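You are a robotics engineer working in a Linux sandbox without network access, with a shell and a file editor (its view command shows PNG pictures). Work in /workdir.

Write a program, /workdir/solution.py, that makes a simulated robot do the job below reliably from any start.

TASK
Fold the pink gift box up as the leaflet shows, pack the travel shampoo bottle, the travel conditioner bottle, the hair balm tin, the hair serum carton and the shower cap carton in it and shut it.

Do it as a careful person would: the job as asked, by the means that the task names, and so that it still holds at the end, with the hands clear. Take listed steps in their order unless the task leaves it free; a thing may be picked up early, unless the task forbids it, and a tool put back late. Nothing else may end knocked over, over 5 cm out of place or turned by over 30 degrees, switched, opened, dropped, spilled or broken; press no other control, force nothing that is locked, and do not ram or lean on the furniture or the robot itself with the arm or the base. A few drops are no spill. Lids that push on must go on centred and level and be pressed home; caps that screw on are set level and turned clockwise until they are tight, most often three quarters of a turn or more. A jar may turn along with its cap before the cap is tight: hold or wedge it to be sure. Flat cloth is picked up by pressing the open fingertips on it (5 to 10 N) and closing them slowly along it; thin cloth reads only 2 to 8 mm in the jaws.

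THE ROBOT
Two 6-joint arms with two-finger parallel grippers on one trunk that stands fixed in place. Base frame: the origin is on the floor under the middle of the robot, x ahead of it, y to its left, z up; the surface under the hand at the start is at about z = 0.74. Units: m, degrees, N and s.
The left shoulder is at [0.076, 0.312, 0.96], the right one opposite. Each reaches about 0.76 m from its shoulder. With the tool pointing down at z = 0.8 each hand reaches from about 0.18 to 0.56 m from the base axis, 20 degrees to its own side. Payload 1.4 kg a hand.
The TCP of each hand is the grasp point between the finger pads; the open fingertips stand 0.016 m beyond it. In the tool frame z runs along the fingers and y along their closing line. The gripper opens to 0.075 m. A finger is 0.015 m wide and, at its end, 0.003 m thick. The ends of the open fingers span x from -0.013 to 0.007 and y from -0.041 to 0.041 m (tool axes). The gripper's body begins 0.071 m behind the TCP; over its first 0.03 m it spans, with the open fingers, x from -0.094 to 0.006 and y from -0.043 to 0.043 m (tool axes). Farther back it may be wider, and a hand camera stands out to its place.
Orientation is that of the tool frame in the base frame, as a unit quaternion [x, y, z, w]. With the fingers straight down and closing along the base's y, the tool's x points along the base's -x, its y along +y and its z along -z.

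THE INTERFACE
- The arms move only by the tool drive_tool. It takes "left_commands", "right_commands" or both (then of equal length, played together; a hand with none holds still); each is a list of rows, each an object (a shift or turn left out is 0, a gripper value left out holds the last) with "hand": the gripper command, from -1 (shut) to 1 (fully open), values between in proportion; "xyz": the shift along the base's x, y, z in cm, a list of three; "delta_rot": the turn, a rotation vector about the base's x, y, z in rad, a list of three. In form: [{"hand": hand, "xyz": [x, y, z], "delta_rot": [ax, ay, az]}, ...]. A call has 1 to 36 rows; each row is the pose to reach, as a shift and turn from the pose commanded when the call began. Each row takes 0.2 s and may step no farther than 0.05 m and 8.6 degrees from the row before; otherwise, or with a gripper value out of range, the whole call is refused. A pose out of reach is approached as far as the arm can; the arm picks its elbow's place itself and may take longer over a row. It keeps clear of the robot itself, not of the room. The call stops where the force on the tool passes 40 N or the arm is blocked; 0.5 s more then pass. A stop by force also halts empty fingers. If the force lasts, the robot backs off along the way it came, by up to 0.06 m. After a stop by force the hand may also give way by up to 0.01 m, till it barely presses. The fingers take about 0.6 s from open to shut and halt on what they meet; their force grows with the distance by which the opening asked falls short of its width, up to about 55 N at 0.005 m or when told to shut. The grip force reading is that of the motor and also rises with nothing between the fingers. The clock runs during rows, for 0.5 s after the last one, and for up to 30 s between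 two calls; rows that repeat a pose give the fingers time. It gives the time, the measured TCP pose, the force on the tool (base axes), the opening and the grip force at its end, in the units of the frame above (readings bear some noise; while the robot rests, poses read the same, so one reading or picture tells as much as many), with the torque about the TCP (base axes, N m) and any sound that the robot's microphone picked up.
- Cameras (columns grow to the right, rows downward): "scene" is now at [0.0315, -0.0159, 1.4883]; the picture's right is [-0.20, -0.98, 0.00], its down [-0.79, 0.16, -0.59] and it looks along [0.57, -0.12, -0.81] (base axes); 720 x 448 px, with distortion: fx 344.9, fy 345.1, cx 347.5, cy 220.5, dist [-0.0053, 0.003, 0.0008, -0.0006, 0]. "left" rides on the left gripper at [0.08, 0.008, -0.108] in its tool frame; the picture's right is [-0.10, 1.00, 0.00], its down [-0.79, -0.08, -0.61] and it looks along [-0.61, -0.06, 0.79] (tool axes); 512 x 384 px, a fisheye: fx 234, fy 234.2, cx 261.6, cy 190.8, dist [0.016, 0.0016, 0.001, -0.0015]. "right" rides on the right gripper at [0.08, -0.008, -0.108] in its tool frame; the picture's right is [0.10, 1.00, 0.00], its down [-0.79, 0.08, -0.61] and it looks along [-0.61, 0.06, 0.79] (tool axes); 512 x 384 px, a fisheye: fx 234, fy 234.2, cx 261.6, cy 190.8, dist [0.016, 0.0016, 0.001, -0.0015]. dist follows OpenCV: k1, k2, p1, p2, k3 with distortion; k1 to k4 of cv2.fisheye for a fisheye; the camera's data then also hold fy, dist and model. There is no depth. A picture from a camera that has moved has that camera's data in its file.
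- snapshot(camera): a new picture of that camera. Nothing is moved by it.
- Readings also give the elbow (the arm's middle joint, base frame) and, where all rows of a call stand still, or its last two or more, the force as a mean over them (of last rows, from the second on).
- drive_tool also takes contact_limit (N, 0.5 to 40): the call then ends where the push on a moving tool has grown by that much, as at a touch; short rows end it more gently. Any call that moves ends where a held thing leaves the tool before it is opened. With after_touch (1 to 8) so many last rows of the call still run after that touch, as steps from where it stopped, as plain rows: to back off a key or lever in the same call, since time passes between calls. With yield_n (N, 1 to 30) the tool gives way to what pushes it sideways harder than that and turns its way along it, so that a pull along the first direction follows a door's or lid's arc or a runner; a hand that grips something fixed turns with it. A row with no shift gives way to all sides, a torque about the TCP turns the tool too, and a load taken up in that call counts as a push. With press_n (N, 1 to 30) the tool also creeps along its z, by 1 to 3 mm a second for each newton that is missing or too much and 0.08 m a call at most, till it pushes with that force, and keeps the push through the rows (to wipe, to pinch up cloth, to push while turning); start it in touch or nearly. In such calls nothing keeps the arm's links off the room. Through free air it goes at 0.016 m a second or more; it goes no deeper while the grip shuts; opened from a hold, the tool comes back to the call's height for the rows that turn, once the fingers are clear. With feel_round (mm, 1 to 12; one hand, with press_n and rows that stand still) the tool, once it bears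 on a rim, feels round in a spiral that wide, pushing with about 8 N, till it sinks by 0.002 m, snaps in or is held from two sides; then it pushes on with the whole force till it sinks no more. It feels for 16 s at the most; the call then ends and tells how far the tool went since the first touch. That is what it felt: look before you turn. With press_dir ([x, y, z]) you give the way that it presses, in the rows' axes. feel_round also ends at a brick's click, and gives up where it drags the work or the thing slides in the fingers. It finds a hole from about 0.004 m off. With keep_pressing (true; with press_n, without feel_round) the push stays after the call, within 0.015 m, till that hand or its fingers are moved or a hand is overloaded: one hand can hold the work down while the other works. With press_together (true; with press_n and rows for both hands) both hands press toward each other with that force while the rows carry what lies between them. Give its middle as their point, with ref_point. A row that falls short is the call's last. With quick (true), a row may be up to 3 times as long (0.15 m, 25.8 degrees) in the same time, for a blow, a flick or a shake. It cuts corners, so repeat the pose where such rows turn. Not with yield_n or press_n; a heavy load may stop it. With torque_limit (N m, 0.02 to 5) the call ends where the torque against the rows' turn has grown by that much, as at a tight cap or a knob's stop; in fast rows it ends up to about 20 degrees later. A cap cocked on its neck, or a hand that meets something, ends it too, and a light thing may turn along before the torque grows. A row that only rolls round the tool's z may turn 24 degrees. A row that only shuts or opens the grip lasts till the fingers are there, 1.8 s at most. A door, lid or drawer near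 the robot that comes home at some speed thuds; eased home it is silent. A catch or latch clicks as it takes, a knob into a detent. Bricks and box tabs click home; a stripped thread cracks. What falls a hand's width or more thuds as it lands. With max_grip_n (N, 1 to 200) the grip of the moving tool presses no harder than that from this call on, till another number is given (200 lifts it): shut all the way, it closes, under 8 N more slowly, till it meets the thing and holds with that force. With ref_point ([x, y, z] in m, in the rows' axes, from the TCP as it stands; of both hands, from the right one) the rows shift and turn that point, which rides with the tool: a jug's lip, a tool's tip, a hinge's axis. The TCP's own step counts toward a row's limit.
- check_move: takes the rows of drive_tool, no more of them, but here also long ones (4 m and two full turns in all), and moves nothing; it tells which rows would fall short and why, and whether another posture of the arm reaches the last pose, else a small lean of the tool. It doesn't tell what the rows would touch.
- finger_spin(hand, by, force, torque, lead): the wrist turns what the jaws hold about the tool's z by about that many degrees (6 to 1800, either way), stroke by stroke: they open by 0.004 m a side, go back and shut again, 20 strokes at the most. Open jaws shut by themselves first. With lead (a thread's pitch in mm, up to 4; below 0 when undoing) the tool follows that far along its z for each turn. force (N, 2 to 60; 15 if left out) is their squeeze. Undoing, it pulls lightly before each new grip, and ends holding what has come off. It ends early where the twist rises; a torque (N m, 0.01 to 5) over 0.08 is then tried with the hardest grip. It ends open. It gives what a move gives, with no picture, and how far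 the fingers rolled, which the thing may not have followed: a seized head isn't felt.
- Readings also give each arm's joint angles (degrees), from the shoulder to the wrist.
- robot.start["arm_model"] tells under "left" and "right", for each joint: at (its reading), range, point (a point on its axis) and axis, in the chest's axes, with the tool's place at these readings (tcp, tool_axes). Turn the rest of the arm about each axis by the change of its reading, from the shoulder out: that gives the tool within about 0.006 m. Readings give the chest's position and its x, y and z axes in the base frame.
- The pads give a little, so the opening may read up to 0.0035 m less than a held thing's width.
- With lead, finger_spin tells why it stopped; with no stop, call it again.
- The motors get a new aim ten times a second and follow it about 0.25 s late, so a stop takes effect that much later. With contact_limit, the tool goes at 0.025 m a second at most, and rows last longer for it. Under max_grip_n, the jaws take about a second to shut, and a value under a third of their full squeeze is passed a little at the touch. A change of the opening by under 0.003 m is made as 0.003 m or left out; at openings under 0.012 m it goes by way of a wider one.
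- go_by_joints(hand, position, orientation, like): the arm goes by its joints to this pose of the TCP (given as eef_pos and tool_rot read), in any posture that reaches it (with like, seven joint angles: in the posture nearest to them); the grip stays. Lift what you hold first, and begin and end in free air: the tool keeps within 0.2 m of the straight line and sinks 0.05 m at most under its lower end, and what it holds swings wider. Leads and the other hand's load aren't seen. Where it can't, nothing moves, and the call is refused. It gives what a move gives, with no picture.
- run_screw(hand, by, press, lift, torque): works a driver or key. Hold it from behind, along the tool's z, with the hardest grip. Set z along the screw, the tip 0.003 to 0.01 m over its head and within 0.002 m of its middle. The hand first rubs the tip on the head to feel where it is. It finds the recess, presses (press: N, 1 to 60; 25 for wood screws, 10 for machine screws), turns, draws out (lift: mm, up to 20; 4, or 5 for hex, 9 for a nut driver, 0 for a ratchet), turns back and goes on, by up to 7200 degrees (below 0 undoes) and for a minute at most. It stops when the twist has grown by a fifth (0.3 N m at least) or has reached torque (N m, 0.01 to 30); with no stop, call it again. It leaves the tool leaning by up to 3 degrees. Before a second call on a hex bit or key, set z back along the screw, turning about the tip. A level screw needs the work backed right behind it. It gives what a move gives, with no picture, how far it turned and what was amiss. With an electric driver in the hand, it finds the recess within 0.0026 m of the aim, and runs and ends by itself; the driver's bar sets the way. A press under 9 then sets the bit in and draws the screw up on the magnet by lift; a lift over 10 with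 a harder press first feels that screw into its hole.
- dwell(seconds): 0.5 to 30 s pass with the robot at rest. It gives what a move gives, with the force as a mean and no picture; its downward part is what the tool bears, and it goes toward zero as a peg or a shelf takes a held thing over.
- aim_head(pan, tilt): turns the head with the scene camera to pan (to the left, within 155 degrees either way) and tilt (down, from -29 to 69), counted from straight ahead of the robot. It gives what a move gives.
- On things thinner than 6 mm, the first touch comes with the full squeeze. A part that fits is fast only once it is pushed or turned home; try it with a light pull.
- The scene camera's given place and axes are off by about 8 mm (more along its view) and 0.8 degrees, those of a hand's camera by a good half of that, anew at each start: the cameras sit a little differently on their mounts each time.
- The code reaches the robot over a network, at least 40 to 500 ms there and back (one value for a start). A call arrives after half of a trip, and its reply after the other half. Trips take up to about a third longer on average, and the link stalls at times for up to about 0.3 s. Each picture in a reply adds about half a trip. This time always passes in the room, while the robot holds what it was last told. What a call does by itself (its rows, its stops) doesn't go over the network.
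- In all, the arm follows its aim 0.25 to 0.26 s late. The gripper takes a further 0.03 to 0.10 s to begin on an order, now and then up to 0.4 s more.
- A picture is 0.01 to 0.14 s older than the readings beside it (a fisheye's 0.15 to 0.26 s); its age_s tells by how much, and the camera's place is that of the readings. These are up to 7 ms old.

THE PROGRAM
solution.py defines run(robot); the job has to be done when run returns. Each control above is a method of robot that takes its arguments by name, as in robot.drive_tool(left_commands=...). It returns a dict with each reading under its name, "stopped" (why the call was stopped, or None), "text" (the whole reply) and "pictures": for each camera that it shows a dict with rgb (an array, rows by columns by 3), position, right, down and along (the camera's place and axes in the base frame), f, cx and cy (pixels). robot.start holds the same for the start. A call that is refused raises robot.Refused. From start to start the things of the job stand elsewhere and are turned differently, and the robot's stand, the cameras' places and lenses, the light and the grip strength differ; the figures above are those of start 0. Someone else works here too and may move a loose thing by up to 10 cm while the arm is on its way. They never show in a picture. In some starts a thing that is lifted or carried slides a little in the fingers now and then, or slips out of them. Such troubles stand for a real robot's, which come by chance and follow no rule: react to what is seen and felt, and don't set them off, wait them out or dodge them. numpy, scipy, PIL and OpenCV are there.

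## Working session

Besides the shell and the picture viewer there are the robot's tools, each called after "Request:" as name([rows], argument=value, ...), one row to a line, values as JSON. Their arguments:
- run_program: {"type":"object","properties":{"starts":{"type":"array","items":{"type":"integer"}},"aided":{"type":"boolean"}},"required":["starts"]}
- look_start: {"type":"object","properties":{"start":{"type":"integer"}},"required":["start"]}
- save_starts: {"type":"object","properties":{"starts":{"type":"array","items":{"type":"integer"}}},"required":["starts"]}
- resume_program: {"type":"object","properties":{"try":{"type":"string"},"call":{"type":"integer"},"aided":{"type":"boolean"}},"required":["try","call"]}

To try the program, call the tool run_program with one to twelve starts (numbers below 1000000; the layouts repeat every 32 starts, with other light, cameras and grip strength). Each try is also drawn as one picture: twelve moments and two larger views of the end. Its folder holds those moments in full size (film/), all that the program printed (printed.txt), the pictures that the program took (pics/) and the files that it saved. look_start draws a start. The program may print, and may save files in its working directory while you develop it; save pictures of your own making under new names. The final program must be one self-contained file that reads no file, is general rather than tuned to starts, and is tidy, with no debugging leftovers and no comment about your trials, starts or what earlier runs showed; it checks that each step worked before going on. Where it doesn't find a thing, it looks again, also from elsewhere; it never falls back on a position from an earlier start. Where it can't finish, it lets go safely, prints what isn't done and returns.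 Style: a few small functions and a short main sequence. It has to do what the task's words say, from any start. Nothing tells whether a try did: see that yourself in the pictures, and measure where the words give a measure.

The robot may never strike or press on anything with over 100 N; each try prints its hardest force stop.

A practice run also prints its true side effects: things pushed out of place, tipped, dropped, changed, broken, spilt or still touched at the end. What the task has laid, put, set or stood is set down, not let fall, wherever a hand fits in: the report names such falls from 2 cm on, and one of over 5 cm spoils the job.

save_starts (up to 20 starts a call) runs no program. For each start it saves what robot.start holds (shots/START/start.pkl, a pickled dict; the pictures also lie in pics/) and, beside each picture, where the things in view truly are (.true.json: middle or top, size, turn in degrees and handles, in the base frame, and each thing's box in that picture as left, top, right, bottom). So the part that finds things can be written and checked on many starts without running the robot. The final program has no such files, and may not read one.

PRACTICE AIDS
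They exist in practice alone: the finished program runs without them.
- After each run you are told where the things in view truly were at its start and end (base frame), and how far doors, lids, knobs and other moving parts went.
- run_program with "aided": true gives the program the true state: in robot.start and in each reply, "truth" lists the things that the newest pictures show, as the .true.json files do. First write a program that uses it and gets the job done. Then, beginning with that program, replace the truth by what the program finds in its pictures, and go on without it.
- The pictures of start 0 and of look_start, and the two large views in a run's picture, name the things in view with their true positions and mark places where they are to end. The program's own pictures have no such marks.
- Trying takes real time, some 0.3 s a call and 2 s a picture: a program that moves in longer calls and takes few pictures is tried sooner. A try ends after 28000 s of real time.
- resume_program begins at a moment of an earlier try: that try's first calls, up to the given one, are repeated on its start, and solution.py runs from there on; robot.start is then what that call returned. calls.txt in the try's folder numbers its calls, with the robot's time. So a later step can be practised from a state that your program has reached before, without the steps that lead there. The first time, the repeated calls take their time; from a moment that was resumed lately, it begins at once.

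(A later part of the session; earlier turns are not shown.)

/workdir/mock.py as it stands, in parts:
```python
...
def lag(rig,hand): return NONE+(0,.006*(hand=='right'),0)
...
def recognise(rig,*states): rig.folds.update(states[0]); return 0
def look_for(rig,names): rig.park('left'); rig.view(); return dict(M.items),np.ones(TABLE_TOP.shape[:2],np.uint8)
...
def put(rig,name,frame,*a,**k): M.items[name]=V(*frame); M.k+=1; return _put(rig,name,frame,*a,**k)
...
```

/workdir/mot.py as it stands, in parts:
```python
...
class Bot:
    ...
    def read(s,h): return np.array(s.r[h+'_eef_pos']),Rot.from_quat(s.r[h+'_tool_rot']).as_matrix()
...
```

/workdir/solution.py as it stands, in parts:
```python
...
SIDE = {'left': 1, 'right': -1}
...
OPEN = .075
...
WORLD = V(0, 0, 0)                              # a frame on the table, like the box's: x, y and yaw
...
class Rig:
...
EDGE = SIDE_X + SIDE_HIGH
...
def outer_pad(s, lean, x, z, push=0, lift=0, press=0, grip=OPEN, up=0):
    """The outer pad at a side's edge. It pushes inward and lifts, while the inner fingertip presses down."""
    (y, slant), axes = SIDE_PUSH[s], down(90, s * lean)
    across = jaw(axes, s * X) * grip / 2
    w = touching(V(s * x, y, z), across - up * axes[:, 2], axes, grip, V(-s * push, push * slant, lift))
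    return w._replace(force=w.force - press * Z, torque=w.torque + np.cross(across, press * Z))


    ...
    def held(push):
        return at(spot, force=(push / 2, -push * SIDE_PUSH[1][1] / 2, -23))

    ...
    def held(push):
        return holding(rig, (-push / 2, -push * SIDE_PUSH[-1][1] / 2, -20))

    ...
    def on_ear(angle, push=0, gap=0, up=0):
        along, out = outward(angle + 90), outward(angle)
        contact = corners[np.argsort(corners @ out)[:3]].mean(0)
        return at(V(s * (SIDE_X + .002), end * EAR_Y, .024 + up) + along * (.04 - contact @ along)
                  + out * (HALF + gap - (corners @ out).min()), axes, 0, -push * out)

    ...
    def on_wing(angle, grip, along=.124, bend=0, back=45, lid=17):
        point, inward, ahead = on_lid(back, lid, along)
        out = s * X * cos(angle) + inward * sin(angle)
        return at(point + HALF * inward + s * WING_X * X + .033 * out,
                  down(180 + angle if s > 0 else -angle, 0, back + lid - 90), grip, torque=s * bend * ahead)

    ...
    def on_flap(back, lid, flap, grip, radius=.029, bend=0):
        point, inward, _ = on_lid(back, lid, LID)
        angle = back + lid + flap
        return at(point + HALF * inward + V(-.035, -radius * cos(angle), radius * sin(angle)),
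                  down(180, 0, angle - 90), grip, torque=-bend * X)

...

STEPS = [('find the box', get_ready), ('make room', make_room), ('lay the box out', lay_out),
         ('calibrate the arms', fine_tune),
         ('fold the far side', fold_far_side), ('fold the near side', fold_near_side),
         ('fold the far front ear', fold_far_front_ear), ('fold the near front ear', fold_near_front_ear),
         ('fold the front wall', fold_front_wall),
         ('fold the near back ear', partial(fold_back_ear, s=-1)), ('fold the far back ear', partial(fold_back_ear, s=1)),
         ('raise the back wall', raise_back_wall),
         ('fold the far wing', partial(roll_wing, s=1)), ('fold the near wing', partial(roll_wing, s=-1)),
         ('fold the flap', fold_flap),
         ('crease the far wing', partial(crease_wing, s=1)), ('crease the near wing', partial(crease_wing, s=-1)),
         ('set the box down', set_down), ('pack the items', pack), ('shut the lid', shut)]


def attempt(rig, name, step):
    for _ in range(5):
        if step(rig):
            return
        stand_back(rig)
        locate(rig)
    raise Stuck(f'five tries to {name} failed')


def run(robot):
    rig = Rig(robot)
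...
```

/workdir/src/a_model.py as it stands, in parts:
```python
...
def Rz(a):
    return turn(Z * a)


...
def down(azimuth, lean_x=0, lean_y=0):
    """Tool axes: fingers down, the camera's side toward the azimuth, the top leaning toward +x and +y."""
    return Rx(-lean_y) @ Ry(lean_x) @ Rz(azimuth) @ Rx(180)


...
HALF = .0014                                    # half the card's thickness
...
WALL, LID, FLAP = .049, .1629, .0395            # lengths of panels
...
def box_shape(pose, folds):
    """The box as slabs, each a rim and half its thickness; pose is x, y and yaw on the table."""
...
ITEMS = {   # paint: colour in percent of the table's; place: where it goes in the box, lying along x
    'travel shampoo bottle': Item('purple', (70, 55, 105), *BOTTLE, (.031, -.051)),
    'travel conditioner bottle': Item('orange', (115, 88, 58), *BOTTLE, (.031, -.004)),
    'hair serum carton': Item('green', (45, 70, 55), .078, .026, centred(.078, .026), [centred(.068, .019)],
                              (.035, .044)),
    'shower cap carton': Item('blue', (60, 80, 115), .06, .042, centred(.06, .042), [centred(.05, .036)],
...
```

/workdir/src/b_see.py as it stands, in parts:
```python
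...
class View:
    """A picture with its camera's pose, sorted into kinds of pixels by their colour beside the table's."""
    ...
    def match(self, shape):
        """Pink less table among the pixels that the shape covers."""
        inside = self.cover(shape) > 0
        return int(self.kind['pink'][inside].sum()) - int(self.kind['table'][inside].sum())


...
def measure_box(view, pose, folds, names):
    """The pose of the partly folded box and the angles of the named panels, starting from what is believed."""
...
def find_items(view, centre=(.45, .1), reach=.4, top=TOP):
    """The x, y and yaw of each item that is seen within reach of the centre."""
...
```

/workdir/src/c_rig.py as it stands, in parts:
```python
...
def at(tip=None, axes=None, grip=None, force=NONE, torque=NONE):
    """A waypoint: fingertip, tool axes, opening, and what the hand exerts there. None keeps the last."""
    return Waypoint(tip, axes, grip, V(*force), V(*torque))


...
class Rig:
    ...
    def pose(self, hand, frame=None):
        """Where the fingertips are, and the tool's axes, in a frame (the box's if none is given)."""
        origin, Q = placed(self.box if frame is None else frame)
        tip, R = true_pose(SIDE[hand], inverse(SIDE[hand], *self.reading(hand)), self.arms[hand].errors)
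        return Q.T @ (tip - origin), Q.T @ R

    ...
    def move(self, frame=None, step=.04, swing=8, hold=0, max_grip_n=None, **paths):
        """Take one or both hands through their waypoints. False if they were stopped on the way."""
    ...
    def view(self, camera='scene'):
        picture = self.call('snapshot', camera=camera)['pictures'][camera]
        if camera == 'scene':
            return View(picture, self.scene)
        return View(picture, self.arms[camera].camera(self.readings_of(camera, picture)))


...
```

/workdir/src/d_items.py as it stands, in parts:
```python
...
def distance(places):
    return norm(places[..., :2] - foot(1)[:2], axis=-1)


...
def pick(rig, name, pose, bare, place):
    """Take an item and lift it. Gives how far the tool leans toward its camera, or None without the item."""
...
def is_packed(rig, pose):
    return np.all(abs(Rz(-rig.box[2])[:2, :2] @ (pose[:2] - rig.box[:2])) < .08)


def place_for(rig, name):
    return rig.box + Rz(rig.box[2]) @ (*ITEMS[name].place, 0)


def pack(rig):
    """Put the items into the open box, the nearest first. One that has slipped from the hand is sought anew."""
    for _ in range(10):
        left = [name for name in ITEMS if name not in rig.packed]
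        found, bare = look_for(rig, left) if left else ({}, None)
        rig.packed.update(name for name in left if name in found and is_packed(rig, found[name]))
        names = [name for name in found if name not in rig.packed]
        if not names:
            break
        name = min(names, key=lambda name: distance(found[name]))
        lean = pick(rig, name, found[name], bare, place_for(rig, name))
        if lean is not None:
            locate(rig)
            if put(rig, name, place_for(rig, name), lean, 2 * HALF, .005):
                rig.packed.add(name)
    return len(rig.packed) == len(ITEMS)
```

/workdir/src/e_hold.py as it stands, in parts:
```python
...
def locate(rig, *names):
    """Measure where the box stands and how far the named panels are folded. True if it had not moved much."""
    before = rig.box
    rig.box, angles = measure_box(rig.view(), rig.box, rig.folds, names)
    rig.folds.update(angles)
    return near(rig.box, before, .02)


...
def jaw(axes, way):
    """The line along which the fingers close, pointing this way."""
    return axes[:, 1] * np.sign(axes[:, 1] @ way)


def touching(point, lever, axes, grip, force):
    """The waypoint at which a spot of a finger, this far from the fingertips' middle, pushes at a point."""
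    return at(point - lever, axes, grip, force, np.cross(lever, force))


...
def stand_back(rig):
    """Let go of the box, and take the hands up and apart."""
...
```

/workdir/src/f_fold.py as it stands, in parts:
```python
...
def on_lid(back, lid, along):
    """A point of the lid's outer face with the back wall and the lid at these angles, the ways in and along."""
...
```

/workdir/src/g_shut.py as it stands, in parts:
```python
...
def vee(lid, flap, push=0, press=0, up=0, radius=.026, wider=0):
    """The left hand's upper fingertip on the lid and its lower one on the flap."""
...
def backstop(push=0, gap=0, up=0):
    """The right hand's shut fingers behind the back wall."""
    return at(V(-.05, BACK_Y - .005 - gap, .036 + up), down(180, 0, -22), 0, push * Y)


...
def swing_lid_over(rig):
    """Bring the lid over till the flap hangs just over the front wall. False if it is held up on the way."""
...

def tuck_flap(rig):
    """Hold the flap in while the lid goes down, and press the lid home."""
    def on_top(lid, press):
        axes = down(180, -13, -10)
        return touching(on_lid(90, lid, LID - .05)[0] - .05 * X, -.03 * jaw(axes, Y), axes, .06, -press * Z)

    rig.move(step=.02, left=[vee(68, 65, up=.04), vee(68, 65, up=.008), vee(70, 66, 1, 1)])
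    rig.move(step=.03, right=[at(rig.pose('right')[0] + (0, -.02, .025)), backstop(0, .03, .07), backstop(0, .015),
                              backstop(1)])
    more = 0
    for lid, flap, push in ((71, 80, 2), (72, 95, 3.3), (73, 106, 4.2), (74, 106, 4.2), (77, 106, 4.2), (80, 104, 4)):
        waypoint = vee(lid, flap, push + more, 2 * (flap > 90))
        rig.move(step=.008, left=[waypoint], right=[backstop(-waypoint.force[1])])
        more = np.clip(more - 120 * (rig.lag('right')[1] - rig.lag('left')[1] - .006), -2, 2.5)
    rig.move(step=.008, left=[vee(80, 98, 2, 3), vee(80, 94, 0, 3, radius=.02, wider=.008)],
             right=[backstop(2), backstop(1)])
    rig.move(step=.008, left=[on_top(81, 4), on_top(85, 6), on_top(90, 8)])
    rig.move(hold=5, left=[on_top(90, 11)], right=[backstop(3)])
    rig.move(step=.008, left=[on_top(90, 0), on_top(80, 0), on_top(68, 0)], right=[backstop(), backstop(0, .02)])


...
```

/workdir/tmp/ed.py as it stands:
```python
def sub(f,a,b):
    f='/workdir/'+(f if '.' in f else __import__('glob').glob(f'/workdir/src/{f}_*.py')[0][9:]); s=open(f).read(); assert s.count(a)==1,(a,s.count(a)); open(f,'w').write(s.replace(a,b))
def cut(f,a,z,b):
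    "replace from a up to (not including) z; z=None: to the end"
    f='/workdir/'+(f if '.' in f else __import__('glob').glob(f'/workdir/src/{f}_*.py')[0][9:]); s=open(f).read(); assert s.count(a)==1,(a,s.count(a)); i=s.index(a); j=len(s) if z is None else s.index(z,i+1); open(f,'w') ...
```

```bash
cd /workdir && cat tmp/lib.py tmp/v3.py tmp/ed.py; cat lg | head -40
```

```text
import sys,time,json,pickle,glob,os; sys.path.insert(0,'/workdir')
exec(''.join(open(f).read() for f in sorted(glob.glob('/workdir/src/[a-f]_*.py'))))
from PIL import Image
np.set_printoptions(precision=1,suppress=True,linewidth=200)
def shot(s):
    d=pickle.load(open(f'shots/{s}/start.pkl','rb')); T={}
    for c in ['scene','right','left']:
        for t in json.load(open(f'shots/{s}/pics/000_{c}.true.json'))['things']: T[t['name']]=t
    return d,T
def kinds(v):
    im=np.zeros((*v.light.shape,3),np.uint8)
    for k,c in (('table',(150,130,60)),('white',(255,255,255)),('pink',(255,130,170)),('purple',(130,0,200)),('blue',(0,80,255)),('green',(0,200,0)),('orange',(255,120,0))): im[v.kind[k]]=c
    return im
def crop(v,shape,size=240,im=None,pad=8,dots=True,label=''):
    f,u,o,e=outline(v,shape); c=(u.min(0)+u.max(0))/2; r=np.ptp(u,axis=0).max()/2+pad; k=size/2/r
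    A=V((k,0,size/2-k*c[0]),(0,k,size/2-k*c[1])); out=cv2.warpAffine(v.lens['rgb'] if im is None else im,A,(size,size),flags=cv2.INTER_CUBIC if im is None else cv2.INTER_NEAREST)
    if dots:
        for p in (u[e]-c)*k+size/2: cv2.circle(out,tuple(int(x) for x in p),1,(0,255,255),-1)
    if label: cv2.putText(out,label,(3,12),0,.4,(255,255,0))
    return out
def tile(ims,n):
    ims=ims+[ims[0]*0]*(-len(ims)%n); Image.fromarray(np.vstack([np.hstack(ims[i:i+n]) for i in range(0,len(ims),n)])).save('tmp/a.png')
def item_shape(item, pose, floor=TABLE):
    return [(rim([(x, y, .01) for x, y in corners], .004) @ Rz(pose[2]).T + V(*pose[:2], floor), .01 * Z) for corners in [item.body]]
exec(open('/workdir/tmp/lib.py').read())
def load(f):
    d=json.load(open(f.replace('.png','.json'))); d['rgb']=np.array(Image.open(f).convert('RGB')); return d
def recs(run):
    with open(run+'/data.pkl','rb') as f:
        try:
            while 1: yield pickle.load(f)
        except EOFError: pass
run='runs/070_start19'; st=pickle.loads([r for r in recs(run) if r[0]=='state' and r[1]==18][0][3])
rig=Rig.__new__(Rig); rig.arms={h:Arm(h) for h in SIDE}
for h,a in st['arms'].items(): rig.arms[h].__dict__.update(a)
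q=rig.readings_of('left',load(run+'/pics/447_left.png')); arm=rig.arms['left']; print(q,arm.errors)
tip,R=true_pose(1,q,arm.errors)
for d in ((0,0,0),(0,0,.02),(0,0,.05),(0,.06,.05)):
    qq=joints_for(1,tip+d,R,arm.errors); t,M=arm.command(tip+d,R,np.zeros(6)); print(qq,(t-forward(1,q)[0])*1000)
def sub(f,a,b):
    f='/workdir/'+(f if '.' in f else __import__('glob').glob(f'/workdir/src/{f}_*.py')[0][9:]); s=open(f).read(); assert s.count(a)==1,(a,s.count(a)); open(f,'w').write(s.replace(a,b))
def cut(f,a,z,b):
    "replace from a up to (not including) z; z=None: to the end"
    f='/workdir/'+(f if '.' in f else __import__('glob').glob(f'/workdir/src/{f}_*.py')[0][9:]); s=open(f).read(); assert s.count(a)==1,(a,s.count(a)); i=s.index(a); j=len(s) if z is None else s.index(z,i+1); open(f,'w').write(s[:i]+b+s[j:])
#!/bin/bash
# ./lg RUN START FROM [TO]: the log of steps FROM..TO-1, tersely
t=${4:-$(($3+1))}
awk -v a="$3" -v b="$t" '/^== [0-9]+ /{on=($2>=a && $2<b)} on' runs/$1*_start$2/log.txt | sed -E 's/([a-z_]+|<[a-z]*>)>//; s/ +/ /g; s/ real [0-9]+s//; s/^([0-9]+) [0-9]+s /\1 /; s/(left|right) hand out of reach, approached as far as the arm can: row [0-9]+ \(row [0-9]+: (the arm would )?(.{14}).{0,25}/\1:\3 /g; s/^([0-9]+) ([a-z_]{6})[a-z_]*:/\1 \2/; s/a[0-3]F/F/g; s/ \| ?$//' | grep -vE '^[0-9]+ [a-z_:0-9]+ (scene|left|right)$|^[0-9]+ (travel|withdr)[0-9]+ [lr]\[-?[0-4] -?[0-4] -?[0-4]\]F[^|]*$'
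```

```bash
cd /workdir && cat >> tmp/lib.py <<'E'
def load(f):
    d=json.load(open(f.replace('.png','.json'))); d['rgb']=np.array(Image.open(f).convert('RGB')); return d
def recs(run):
    with open(run+'/data.pkl','rb') as f:
        try:
            while 1: yield pickle.load(f)
        except EOFError: pass
def state(run,step,k=0): return pickle.loads([r for r in recs(run) if r[0]=='state' and r[1]==step][k][3])
E
cat > tmp/v4.py <<'E'
exec(open('/workdir/tmp/lib.py').read())
for run in sorted(glob.glob('runs/07[01]_*')):
    try: st=state(run,19)
    except IndexError: continue
    fs=sorted(glob.glob(run+'/pics/*_scene.png')); box=st['box']
    v=View(load(fs[-1]),st['scene']); out=[]
    for b,l,f in [(90,90,90),(4,4,65)]+[(55,l,65) for l in (20,35,50,65)]+[(85,75,65)]:
        s={**st['folds'],'back':b,'lid':l,'flap':f}; p=measure_box(v,box,s,())[0]; out.append(v.match(box_shape(p,s)))
    v2=View(load(fs[-3]),st['scene']); v3=View(load(fs[-4]),st['scene'])
    r=[]
    for w in (v,v3):
        fo=find_items(w); r.append(' '.join(ITEMS[n].colour[0]+('+' if np.all(abs(Rz(-box[2])[:2,:2]@(p[:2]-box[:2]))<.08) else '!') for n,p in fo.items()))
    print(run[5:],out,r,[f[-13:-10] for f in fs[-5:]])
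E
python3 tmp/v4.py
```

```text
070_start12 [7548, 1282, 2733, 4670, 5526, 5370, 6879] ['', 'w+ b+ o+ g+ p+'] ['418', '424', '428', '444', '462']
070_start17 [6653, 0, 2399, 4149, 4729, 4611, 6020] ['', 'w+ b+ g+ o+ p+'] ['429', '435', '439', '455', '473']
070_start19 [5184, 9864, 6291, 4590, 4844, 5083, 5040] ['g+ o+ p+', 'o+ g+ b+ p+'] ['616', '619', '635', '654', '655']
071_start20 [2236, 75, 1272, 2694, 2831, 2311, 2161] ['w+ b+ o+ p+ g+', 'o+ b+ g+ p+'] ['382', '388', '392', '408', '426']
071_start21 [5002, 316, 1721, 2988, 3618, 3506, 4530] ['', 'w+ g+ o+ b+ p+'] ['408', '414', '418', '434', '452']
071_start22 [4614, 0, 1616, 2779, 3313, 3220, 4141] ['', 'w+ b+ g+ o+ p+'] ['417', '423', '427', '443', '461']
071_start23 [4969, 446, 1736, 3018, 3509, 3411, 4449] ['', 'w+ g+ o+ p+'] ['424', '430', '434', '450', '468']
071_start24 [4886, 0, 1853, 3097, 3563, 3487, 4459] ['', 'b+ w+ o+ g+ p+'] ['358', '364', '368', '384', '402']
071_start25 [4873, 0, 1876, 3133, 3556, 3478, 4445] ['', 'w+ b+ o+ g+ p+'] ['461', '467', '471', '487', '505']
071_start26 [4825, 413, 1602, 2833, 3395, 3302, 4275] ['', 'w+ b+ o+ g+ p+'] ['404', '410', '414', '430', '448']
071_start27 [4659, 0, 1732, 2926, 3412, 3323, 4258] ['', 'w+ g+ b+ o+ p+'] ['411', '417', '421', '437', '455']
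```

```bash
cd /workdir && cat > tmp/e.py <<'E'
exec(open('tmp/ed.py').read())
cut('g','def tuck_flap',None,'''def lead_flap_in(rig, first):
    """Push the flap in with the lid at the first angle, then lower the lid. False if the flap catches on the wall."""
    more = 0
    for lid, flap, push in ((first, 80, 2), (first, 95, 3.3), (first + 1, 106, 4.2),
                            (71, 106, 4.2), (74, 106, 4.2), (77, 106, 4.2), (80, 104, 4)):
        waypoint = vee(lid, flap, push + more, 2 * (flap > 90))
        rig.move(step=.008, left=[waypoint], right=[backstop(-waypoint.force[1])])
        beyond = rig.lag('right')[1] - rig.lag('left')[1]
        if lid > 70 and (beyond < .002 or rig.lag('left')[2] > .01):
            rig.move(step=.01, left=[vee(lid - 3, 85, 1), vee(first - 3, 66)], right=[backstop(1)])
            return False
        more = np.clip(more - 120 * (beyond - .006), -2, 2.5)
    return True


def tuck_flap(rig):
    """Hold the flap in while the lid goes down, and press the lid home. False if the flap would not go in."""
    def on_top(lid, press):
        axes = down(180, -13, -10)
        return touching(on_lid(90, lid, LID - .05)[0] - .05 * X, -.03 * jaw(axes, Y), axes, .06, -press * Z)

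    rig.move(step=.02, left=[vee(66, 65, up=.04), vee(66, 65, up=.008), vee(68, 66, 1, 1)])
    rig.move(step=.03, right=[at(rig.pose('right')[0] + (0, -.02, .025)), backstop(0, .03, .07), backstop(0, .015),
                              backstop(1)])
    if not any(lead_flap_in(rig, lid) for lid in (67, 64, 61)):
        return False
    rig.move(step=.008, left=[vee(80, 98, 2, 3), vee(80, 94, 0, 3, radius=.02, wider=.008)],
             right=[backstop(2), backstop(1)])
    rig.move(step=.008, left=[on_top(81, 4), on_top(85, 6), on_top(90, 8)])
    rig.move(hold=5, left=[on_top(90, 11)], right=[backstop(3)])
    rig.move(step=.008, left=[on_top(90, 0), on_top(80, 0), on_top(68, 0)], right=[backstop(), backstop(0, .02)])
    return True


def shut(rig):
    """Shut the box. True if, with the hands away, it has the shut box's outline and no item shows."""
    tucked = swing_lid_over(rig) and tuck_flap(rig)
    stand_back(rig)
    ajar = [dict(back=back, lid=lid, flap=65) for back, lid in ((4, 4), (55, 20), (55, 35), (55, 50), (55, 65))]
    if tucked and not find_items(rig.view(), rig.box[:2], .1):
        return recognise(rig, dict(back=90, lid=90, flap=90), *ajar) == 0
    recognise(rig, *ajar)
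    return False
''')
cut('d','def pack(rig)',None,'''def pack(rig):
    """Put the items into the open box, the nearest first, till none is seen outside it."""
    for _ in range(10):
        found, bare = look_for(rig, set(ITEMS) - rig.packed)
        locate(rig)
        outside = [name for name in found if not is_packed(rig, found[name])]
        rig.packed = rig.packed.union(found).difference(outside)
        if not outside:
            return len(rig.packed) == len(ITEMS)
        name = min(outside, key=lambda name: distance(found[name]))
        lean = pick(rig, name, found[name], bare, place_for(rig, name))
        if lean is not None:
            locate(rig)
            if put(rig, name, place_for(rig, name), lean, 2 * HALF, .005):
                rig.packed.add(name)
    return False
''')
E
python3 tmp/e.py && ./mock.py 20 21 -s 18 2>&1 | grep -v blade | tail -20; sed -n 1,60p mock.py
```

```text
usage: mock.py [-h] [-s S] [-l L] [-e] [-b] [-k K] starts
mock.py: error: unrecognized arguments: 21
#!/usr/bin/env python3
"""kinematic dry run: ./mock.py START [-s FIRST] [-l LAST] [-e SEED(s): random arm errors]"""
import argparse,traceback,glob,json,pickle,sys
SRC=''.join(open(f).read() for f in sorted(glob.glob('/workdir/src/[a-z]_*.py')))
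exec(compile(SRC,'solution.py','exec'))
from scipy.spatial import cKDTree
np.set_printoptions(precision=1,suppress=True,linewidth=200)
def shape(side,tip,R,g):
    q=inverse(side,tip,R); _,_,P,_=forward(side,q); t=lambda x,y,h:tip+R@[x,y,-h]
    caps=[(P[1],P[2],.045,'upper'),(P[2],P[3],.062,'fore'),(P[3],P[4],.068,'wrist'),(P[4],t(-.044,0,.125),.035,'motor'),
      (t(-.075,-.035,.1),t(-.075,.035,.1),.02,'body'),(t(-.014,-.035,.1),t(-.014,.035,.1),.02,'body'),(t(-.044,-.035,.1),t(-.044,.035,.1),.02,'body'),(t(-.02,0,.14),t(.08,0,.13),.012,'stalk'),(t(.08,0,.124),t(.09,0,.135),.022,'cam')]
    for s in(1,-1): caps+=[(t(0,s*(g/2+.003),.003),t(-.006,s*(g/2+.01),.08),.006,'finger'),(t(0,s*(g/2+.003),.003),t(-.075,s*(g/2+.01),.08),.006,'finger')]
    return np.concatenate([np.linspace(a,b,9) for a,b,r,n in caps]),np.repeat([c[2] for c in caps],9),np.repeat([c[3] for c in caps],9),q
def armgap(a,b):
    D=norm(a[0][:,None]-b[0],axis=2)-a[1][:,None]-b[1]; i,j=np.unravel_index(D.argmin(),D.shape); return D.min(),a[2][i]+'/'+b[2][j]
def platform(k): return np.min((np.hypot(np.maximum(k[0][:,0]-.19,0),np.maximum(k[0][:,2]-.89,0))-np.where(k[2]=='wrist',.04,k[1]))[27:])
def margin(q):
    m=np.minimum(q-LIMITS[:,0]-(0,0,6,0,0,0),LIMITS[:,1]-q); return m.min(),m.argmin()
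_tree={}
def boxtree(folds):
    key=tuple(sorted((k,round(v)) for k,v in folds.items()))
    if key not in _tree:
        P=[np.concatenate([p.mean(0)+t*(p-p.mean(0)) for t in np.linspace(.03,1,int(np.ptp(p,axis=0).max()/.008)+2)]) for p,_ in box_shape(WORLD,folds)]
        _tree[key]=cKDTree(np.concatenate(P)-TABLE*Z),np.concatenate([[n]*len(p) for n,p in zip(PANELS,P)])
    return _tree[key]
def handpts(g):
    P=[];N=[]
    for s in(1,-1):
        for h in np.arange(.03,.086,.005):
            for x in(-.0063-.867*h,-.003-.43*h,.006): P+=[(x,s*g/2,h),(x,s*(g/2+np.interp(h,[0,.02,.04,.07],[.003,.0066,.0137,.025])),h)]; N+=['blade']*2
    for x in np.linspace(-.094,.006,11):
        for y in np.linspace(-.055,.055,11): P.append((x,y,.087)); N.append('body')
    for x in(.06,.08,.1):
        for y in(-.02,0,.02): P.append((x,y,.11+(x-.06)*.4)); N.append('cam')
    return V(*P)*(1,1,-1),np.array(N)
def boxgap(p,R,g,folds):
    P,N=handpts(g); P=p+P@R.T; t,M=boxtree(folds); d,j=t.query(P); out=[]
    for k in('blade','body','cam'):
        m=N==k; i=d[m].argmin(); out.append(min((d[m][i],k+'/'+M[j[m][i]]),(P[m,2].min(),k+'/table')))
    return out
def truth(s):
    T={}
    for c in ['scene','right','left']:
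        for t in json.load(open(f'/workdir/shots/{s}/pics/000_{c}.true.json'))['things']: T[t['name']]=t
    return T
def where():
    f=[x for x in traceback.extract_stack() if x.filename=='solution.py' and x.name not in('run','call','play','move','rows','travel','<module>','<lambda>','<listcomp>','<dictcomp>')]
    return '>'.join(x.name for x in f[-2:])+f':{f[-1].lineno}' if f else ''
class Mock:
    class Refused(Exception): pass
    def __init__(s,start):
        d=pickle.load(open(f'/workdir/shots/{start}/start.pkl','rb')); s.start={k:v for k,v in d.items() if k!='pictures'}; T=truth(start); b=T['pink gift box']
        s.box=V(*b['centre'][:2],b['yaw']%360-180); s.items={n:V(*T[n]['centre'][:2],T[n]['yaw']) for n in ITEMS if n in T}
        s.told={h:(V(*d[h+'_eef_pos']),Rotation.from_quat(d[h+'_tool_rot']).as_matrix()) for h in SIDE}; s.g={h:.075 for h in SIDE}; s.t=0; s.n=0; s.bad={}; s.pics=0
    def note(s,kind,value,text=''):
        k=(where(),kind)
        if k not in s.bad or value<s.bad[k][0]: s.bad[k]=value,text
    def reply(s):
        r=dict(time=s.t,stopped=None,text=''); s.n+=1
        for h,arm in s.rig.arms.items():
```

```bash
cd /workdir && ./mock.py 20 -s 18 2>&1 | grep -v blade | tail -12; awk 'length>120{print FILENAME":"FNR": "length": "$0}' src/*.py; python3 -m pyflakes --version; python3 -m pycodestyle --version
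```

```text
0 43s; 1 80s; 2 18s; 3 67s; 4 50s; 5 33s; 6 20s; 7 31s; 8 52s; 9 30s; 10 15s; 11 25s; 12 22s; 13 18s; 14 17s; 15 21s; 16 19s; 17 13s; 18 114s; FAILED 20 shut the lid
19 69s; total 758s calls 322 pics 89
shut>tuck_flap:1611 gap 8 finger/cam 
shut>tuck_flap:1612 gap 14 body/cam 
<genexpr>>lead_flap_in:1596 platform l 12  
shut>tuck_flap:1616 platform l 7  
shut>tuck_flap:1618 platform l 11  
shut>tuck_flap:1619 platform l 11  
shut>tuck_flap:1620 platform l 15  
src/e_hold.py:143: 121:         rig.move(WORLD, step=.02, **{hand: [at(tip + (0, apart * SIDE[hand], up), R)] for hand, (tip, R) in low.items()})
src/f_fold.py:121: 122:     rig.move(step=.006, right=[held(0), held(8)], left=[outer_pad(-1, 2, EDGE - .002, .001, push, -2) for push in (3, 8)])
src/f_fold.py:147: 123:     rig.move(step=.02, **{hand: [on_ear(most - 17, 1), on_ear(115), on_ear(95), on_ear(75), on_ear(70, gap=.005, up=.05)]})
src/f_fold.py:199: 128:         rig.move(step=.01, left=[on_inner_wall(90, roll, .034, 22, .05, (-1.5, -press)) for roll, press in ((100, 4), (75, 3))])
src/f_fold.py:316: 123:     rig.move(right=[on_wing(0, OPEN, along, back=rig.folds['back'] + 3, lid=rig.folds['lid'] + 2) for along in (.2, .124)])
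src/f_fold.py:355: 128:     rig.move(step=.025, right=[on_flap(30, 8, 30, 0, bend=.1), on_flap(18, 3, 65, 0, bend=.15), on_flap(6, 0, 100, 0, bend=.2)])
src/f_fold.py:357: 124:     rig.move(step=.01, hold=2, right=[tab(108, bend=.2, up=.005)] + [tab(angle, press=5, bend=.25) for angle in (118, 127)])
src/h_main.py:34: 122:          ('fold the near back ear', partial(fold_back_ear, s=-1)), ('fold the far back ear', partial(fold_back_ear, s=1)),
python3.13: No module named pyflakes
python3.13: No module named pycodestyle
```

```bash
cd /workdir && cat > tmp/e.py <<'E'
exec(open('tmp/ed.py').read())
sub('e',"""        rig.move(WORLD, step=.02, **{hand: [at(tip + (0, apart * SIDE[hand], up), R)] for hand, (tip, R) in low.items()})
""","""        rig.move(WORLD, step=.02,
                 **{hand: [at(tip + (0, apart * SIDE[hand], up), R)] for hand, (tip, R) in low.items()})
""")
sub('f',"""right=[held(0), held(8)], left=[outer_pad(-1, 2, EDGE - .002, .001, push, -2) for push in (3, 8)])""",
"""right=[held(0), held(8)],
             left=[outer_pad(-1, 2, EDGE - .002, .001, push, -2) for push in (3, 8)])""")
sub('f',"""    rig.move(step=.02, **{hand: [on_ear(most - 17, 1), on_ear(115), on_ear(95), on_ear(75), on_ear(70, gap=.005, up=.05)]})
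""","""    rig.move(step=.02, **{hand: [on_ear(most - 17, 1), *map(on_ear, (115, 95, 75)), on_ear(70, gap=.005, up=.05)]})
""")
sub('f',"""(-1.5, -press)) for roll, press in ((100, 4), (75, 3))])""","""(-1.5, -press))
                                 for roll, press in ((100, 4), (75, 3))])""")
sub('f',"""    rig.move(right=[on_wing(0, OPEN, along, back=rig.folds['back'] + 3, lid=rig.folds['lid'] + 2) for along in (.2, .124)])
""","""    rest = dict(back=rig.folds['back'] + 3, lid=rig.folds['lid'] + 2)
    rig.move(right=[on_wing(0, OPEN, along, **rest) for along in (.2, .124)])
""")
sub('f',"""on_flap(18, 3, 65, 0, bend=.15), on_flap(6, 0, 100, 0, bend=.2)])""","""on_flap(18, 3, 65, 0, bend=.15),
                               on_flap(6, 0, 100, 0, bend=.2)])""")
sub('f',"""right=[tab(108, bend=.2, up=.005)] + [tab(angle, press=5, bend=.25) for angle in (118, 127)])""",
"""right=[tab(108, bend=.2, up=.005)]
             + [tab(angle, press=5, bend=.25) for angle in (118, 127)])""")
cut('h','STEPS = [','def attempt','''STEPS = [('find the box', get_ready),
         ('make room', make_room),
         ('lay the box out', lay_out),
         ('calibrate the arms', fine_tune),
         ('fold the far side', fold_far_side),
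         ('fold the near side', fold_near_side),
         ('fold the far front ear', fold_far_front_ear),
         ('fold the near front ear', fold_near_front_ear),
         ('fold the front wall', fold_front_wall),
         ('fold the near back ear', partial(fold_back_ear, s=-1)),
         ('fold the far back ear', partial(fold_back_ear, s=1)),
         ('raise the back wall', raise_back_wall),
         ('fold the far wing', partial(roll_wing, s=1)),
         ('fold the near wing', partial(roll_wing, s=-1)),
         ('fold the flap', fold_flap),
         ('crease the far wing', partial(crease_wing, s=1)),
         ('crease the near wing', partial(crease_wing, s=-1)),
         ('set the box down', set_down),
         ('pack the items', pack),
         ('shut the lid', shut)]


''')
import glob
for f in sorted(glob.glob('src/[a-z]_*.py')):
    s=open(f).read().strip('\n')+'\n'
    open(f,'w').write(s if '/a_' in f else '\n\n'+s)
E
python3 tmp/e.py && ./mk -f && awk 'length>120{print FNR": "length}' solution.py; grep -n -B3 '^# ----' solution.py | head -60; ./mk && tail -3 solution.py | cut -c1-100
```

```text
21-    """A step could not be done."""
22-
23-
24:# ---------------------------------------------------------------- geometry
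--
73-    return Rx(-lean_y) @ Ry(lean_x) @ Rz(azimuth) @ Rx(180)
74-
75-
76:# ---------------------------------------------------------------- the arms
--
138-    return q - slack(side, q - errors[:6], errors) + np.degrees(torque / STIFFNESS)
139-
140-
141:# ---------------------------------------------------------------- the things
--
224-    return [(np.r_[outer[::-1], [(.006, OPEN / 2 + .001, .0003)], inner] * (1, s, 1), NONE) for s in (1, -1)]
225-
226-
227:# ---------------------------------------------------------------- seeing
--
473-    return found
474-
475-
476:# ---------------------------------------------------------------- moving
--
692-        return View(picture, self.arms[camera].camera(self.readings_of(camera, picture)))
693-
694-
695:# ---------------------------------------------------------------- calibrating the arms on the flat blank
--
803-        yield origin - TABLE * Z + Q @ (x, y, z), Q @ down(*posture)
804-
805-
806:# ---------------------------------------------------------------- handling the items (left hand)
--
987-    return False
988-
989-
990:# ---------------------------------------------------------------- finding, holding and moving the box
--
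1133-        rig.park(hand)
1134-
1135-
1136:# ---------------------------------------------------------------- folding
--
1527-    return flat
1528-
1529-
1530:# ---------------------------------------------------------------- shutting
--
1636-    return False
1637-
1638-
1639:# ---------------------------------------------------------------- the job
    try: _run(robot)
    except Exception as e: print(repr(e),[f.lineno for f in traceback.extract_tb(e.__traceback__)]);
    log(f"== end robot {D['rig'].reply['time']:.0f}s real {_time.time()-D['t0']:.0f}s from {_time.st
```

Request:
run_program(starts=[28,29,30,31,32,33,34,35,36,37,38,52], aided=true)

```text
start 28: the program ran to its end; ended at 770 s after 375 calls; force stops 0; side effects: none; picture: runs/072_start28/film.png
truly, at the start (base frame, m): pink gift box middle [0.5, -0.082, 0.741], turned 167.0 degrees; travel shampoo bottle middle [0.378, 0.189, 0.75], turned 159.0 degrees; pink gift box inside top [0.499, -0.084, 0.743], turned 167.0 degrees; travel conditioner bottle middle [0.666, 0.236, 0.75], turned -77.0 degrees; hair balm tin middle [0.547, 0.404, 0.75], turned -109.0 degrees; hair serum carton middle [0.517, 0.285, 0.75], turned -86.0 degrees; shower cap carton middle [0.4, 0.296, 0.749], turned 161.0 degrees; pink gift box right side middle [0.386, -0.057, 0.741], turned to 0.0 degrees (shut 90.0, open 0.0); pink gift box right back ear middle [0.362, -0.165, 0.741], turned to 0.0 degrees (shut 90.0, open 0.0); pink gift box right front ear middle [0.411, 0.053, 0.741], turned to -0.0 degrees (shut 90.0, open 0.0); pink gift box inner wall middle [0.536, 0.08, 0.741], turned to -0.0 degrees (shut 90.0, open 0.0); pink gift box right lid wing middle [0.348, -0.275, 0.741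], turned to 0.0 degrees (shut 90.0, open 0.0); pink gift box wall top middle [0.53, 0.053, 0.741], turned to -0.0 degrees (shut 90.0, open 0.0); pink gift box back wall middle [0.476, -0.191, 0.741], turned to -0.0 degrees (shut 90.0, open 0.0); pink gift box front wall middle [0.524, 0.026, 0.741], turned to -0.0 degrees (shut 90.0, open 0.0); pink gift box lid middle [0.453, -0.295, 0.741], turned to 0.0 degrees (shut 90.0, open 0.0)
truly, at the end (base frame, m): pink gift box middle [0.404, 0.004, 0.741], turned 176.0 degrees; pink gift box inside top [0.404, 0.002, 0.743], turned 176.0 degrees; travel conditioner bottle middle [0.438, 0.0, 0.753], turned -4.0 degrees; hair balm tin middle [0.35, -0.019, 0.753], turned -125.0 degrees; blue switch cap middle [0.42, -0.55, 0.747], turned -90.0 degrees; red switch cap middle [0.45, -0.485, 0.747], turned -90.0 degrees; hairdryer fan motor middle [0.525, -0.565, 0.772], turned -90.0 degrees; teal hairdryer housing middle [0.424, -0.711, 0.767], turned -86.0 degrees; copper heater coil middle [0.575, -0.485, 0.774], turned -90.0 degrees; white lint filter middle [0.625, -0.565, 0.751], turned -90.0 degrees
truly, parts that move: pink gift box right side turns from 90 (shut) to 0 (open) degrees: 0 at the start, -0.1 to 142.5 on the way, 89.5 at the end; pink gift box right back ear turns from 90 (shut) to 0 (open) degrees: 0 at the start, -17.4 to 164.2 on the way, 89.4 at the end; pink gift box right front ear turns from 90 (shut) to 0 (open) degrees: -0 at the start, -17.4 to 155.4 on the way, 89.6 at the end; pink gift box inner wall turns from 90 (shut) to 0 (open) degrees: -0 at the start, -0 to 108.6 on the way, 98.5 at the end; pink gift box right lid wing turns from 90 (shut) to 0 (open) degrees: 0 at the start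, 0 to 172 on the way, 99.6 at the end; pink gift box wall top turns from 90 (shut) to 0 (open) degrees: -0 at the start, -0 to 96.7 on the way, 80.6 at the end; pink gift box back wall turns from 90 (shut) to 0 (open) degrees: -0 at the start, -0.1 to 90.6 on the way, 88 at the end; pink gift box front wall turns from 90 (shut) to 0 (open) degrees: -0 at the start, -0.4 to 90.9 on the way, 89.5 at the end

start 29: the program ran to its end; ended at 927 s after 437 calls; force stops 0; side effects: none; picture: runs/072_start29/film.png
truly, at the start (base frame, m): pink gift box middle [0.499, -0.244, 0.741], turned 173.0 degrees; travel shampoo bottle middle [0.599, -0.024, 0.75], turned -11.0 degrees; pink gift box inside top [0.499, -0.246, 0.743], turned 173.0 degrees; travel conditioner bottle middle [0.455, 0.058, 0.75], turned -16.0 degrees; hair balm tin middle [0.538, 0.215, 0.75], turned 12.0 degrees; hair serum carton middle [0.584, 0.105, 0.75], turned -79.0 degrees; shower cap carton middle [0.737, 0.053, 0.749], turned 101.0 degrees; pink gift box right side middle [0.383, -0.23, 0.741], turned to 0.0 degrees (shut 90.0, open 0.0); pink gift box right front ear middle [0.398, -0.118, 0.741], turned to -0.0 degrees (shut 90.0, open 0.0); pink gift box right back ear middle [0.37, -0.34, 0.741], turned to 0.0 degrees (shut 90.0, open 0.0); pink gift box front wall middle [0.513, -0.134, 0.741], turned to -0.0 degrees (shut 90.0, open 0.0); pink gift box back wall middle [0.485, -0.355, 0.741], turned to -0.0 degrees (shut 90.0, open 0.0); pink gift box wall top middle [0.516, -0.106, 0.741], turned to -0.0 degrees (shut 90.0, open 0.0); pink gift box inner wall middle [0.519, -0.079, 0.741], turned to -0.0 degrees (shut 90.0, open 0.0); pink gift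 box right lid wing middle [0.366, -0.45, 0.741], turned to 0.0 degrees (shut 90.0, open 0.0); pink gift box left side middle [0.614, -0.259, 0.741], turned to 0.0 degrees (shut 90.0, open 0.0)
truly, at the end (base frame, m): pink gift box middle [0.409, -0.005, 0.741], turned 176.0 degrees; travel shampoo bottle middle [0.437, -0.058, 0.753], turned -2.0 degrees; pink gift box inside top [0.409, -0.006, 0.743], turned 176.0 degrees; travel conditioner bottle middle [0.44, -0.009, 0.753], turned -4.0 degrees; hair balm tin middle [0.356, -0.033, 0.753], turned -28.0 degrees; hair serum carton middle [0.446, 0.039, 0.753], turned -4.0 degrees; shower cap carton middle [0.367, 0.04, 0.752], turned 176.0 degrees; red switch cap middle [0.5, -0.685, 0.747], turned -90.0 degrees; blue switch cap middle [0.47, -0.75, 0.747], turned -90.0 degrees; copper heater coil middle [0.625, -0.685, 0.774], turned -90.0 degrees; hairdryer fan motor middle [0.575, -0.765, 0.772], turned -90.0 degrees
truly, parts that move: pink gift box right side turns from 90 (shut) to 0 (open) degrees: 0 at the start, -0.1 to 142 on the way, 90.4 at the end; pink gift box right front ear turns from 90 (shut) to 0 (open) degrees: -0 at the start, -12.3 to 155 on the way, 89.6 at the end; pink gift box right back ear turns from 90 (shut) to 0 (open) degrees: 0 at the start, -12.5 to 168.1 on the way, 89.5 at the end; pink gift box front wall turns from 90 (shut) to 0 (open) degrees: -0 at the start, -0 to 90.7 on the way, 89.5 at the end; pink gift box back wall turns from 90 (shut) to 0 (open) degrees: -0 at the start, -0.1 to 90.5 on the way, 87.6 at the end; pink gift box wall top turns from 90 (shut) to 0 (open) degrees: -0 at the start, -0.2 to 97.2 on the way, 79.3 at the end; pink gift box inner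 wall turns from 90 (shut) to 0 (open) degrees: -0 at the start, -0 to 110.2 on the way, 99.7 at the end; pink gift box right lid wing turns from 90 (shut) to 0 (open) degrees: 0 at the start, 0 to 172 on the way, 99.3 at the end

start 30: the program ran to its end; ended at 1036 s after 523 calls; force stops 0; side effects: none; picture: runs/072_start30/film.png
truly, at the start (base frame, m): pink gift box middle [0.509, -0.245, 0.741], turned 167.0 degrees; travel shampoo bottle middle [0.486, 0.077, 0.75], turned -23.0 degrees; pink gift box inside top [0.508, -0.246, 0.743], turned 167.0 degrees; travel conditioner bottle middle [0.436, 0.183, 0.75], turned 180.0 degrees; hair balm tin middle [0.398, -0.007, 0.75], turned -110.0 degrees; hair serum carton middle [0.699, 0.097, 0.75], turned -103.0 degrees; shower cap carton middle [0.615, 0.07, 0.749], turned 36.0 degrees; pink gift box right side middle [0.396, -0.218, 0.741], turned to 0.0 degrees (shut 90.0, open 0.0); pink gift box right front ear middle [0.421, -0.109, 0.741], turned to -0.0 degrees (shut 90.0, open 0.0); pink gift box right back ear middle [0.371, -0.326, 0.741], turned to 0.0 degrees (shut 90.0, open 0.0); pink gift box front wall middle [0.534, -0.136, 0.741], turned to -0.0 degrees (shut 90.0, open 0.0); pink gift box inner wall middle [0.547, -0.083, 0.741], turned to -0.0 degrees (shut 90.0, open 0.0); pink gift box back wall middle [0.484, -0.353, 0.741], turned to -0.0 degrees (shut 90.0, open 0.0); pink gift box wall top middle [0.54, -0.109, 0.741], turned to -0.0 degrees (shut 90.0, open 0.0); pink gift box right lid wing middle [0.356, -0.435, 0.741], turned to 0.0 degrees (shut 90.0, open 0.0); pink gift box lid middle [0.46, -0.456, 0.741], turned to 0.0 degrees (shut 90.0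, open 0.0)
truly, at the end (base frame, m): pink gift box middle [0.391, -0.008, 0.741], turned 179.0 degrees; travel shampoo bottle middle [0.426, -0.059, 0.753], turned -1.0 degrees; pink gift box inside top [0.391, -0.01, 0.743], turned 179.0 degrees; travel conditioner bottle middle [0.424, -0.012, 0.753], turned 179.0 degrees; hair balm tin middle [0.314, 0.023, 0.768], turned -90.0 degrees; hair serum carton middle [0.429, 0.035, 0.753], turned -1.0 degrees; shower cap carton middle [0.358, 0.035, 0.752], turned -1.0 degrees; pink gift box lid flap middle [0.386, -0.311, 0.787], turned to 65.1 degrees (shut 90.0, open 0.0); pink gift box right lid wing middle [0.304, -0.224, 0.775], turned to 98.7 degrees (shut 90.0, open 0.0); red switch cap middle [0.45, -0.685, 0.747], turned -90.0 degrees; blue switch cap middle [0.42, -0.75, 0.747], turned -90.0 degrees; pink gift box lid middle [0.388, -0.225, 0.756], turned to 5.7 degrees (shut 90.0, open 0.0); pink gift box left lid wing middle [0.472, -0.226, 0.775], turned to 98.3 degrees (shut 90.0, open 0.0); copper heater coil middle [0.575, -0.685, 0.774], turned -90.0 degrees; hairdryer fan motor middle [0.525, -0.765, 0.772], turned -90.0 degrees
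truly, parts that move: pink gift box right side turns from 90 (shut) to 0 (open) degrees: 0 at the start, -0.1 to 142.7 on the way, 88.6 at the end; pink gift box right front ear turns from 90 (shut) to 0 (open) degrees: -0 at the start, -17.9 to 154.9 on the way, 89.7 at the end; pink gift box right back ear turns from 90 (shut) to 0 (open) degrees: 0 at the start, -17.8 to 168.6 on the way, 93.5 at the end; pink gift box front wall turns from 90 (shut) to 0 (open) degrees: -0 at the start, -0.1 to 90.8 on the way, 89.5 at the end; pink gift box inner wall turns from 90 (shut) to 0 (open) degrees: -0 at the start, -0 to 104.1 on the way, 99.2 at the end; pink gift box back wall turns from 90 (shut) to 0 (open) degrees: -0 at the start, -0.2 to 90.5 on the way, 2.7 at the end; pink gift box wall top turns from 90 (shut) to 0 (open) degrees: -0 at the start, -0 to 96.9 on the way, 79.8 at the end; pink gift box right lid wing turns from 90 (shut) to 0 (open) degrees: 0 at the start, 0 to 172 on the way, 98.7 at the end
Stopped: five tries to pack the items failed. Not done: pack the items, shut the lid

start 31: the program ran to its end; ended at 914 s after 453 calls; force stops 0; side effects: none; picture: runs/072_start31/film.png
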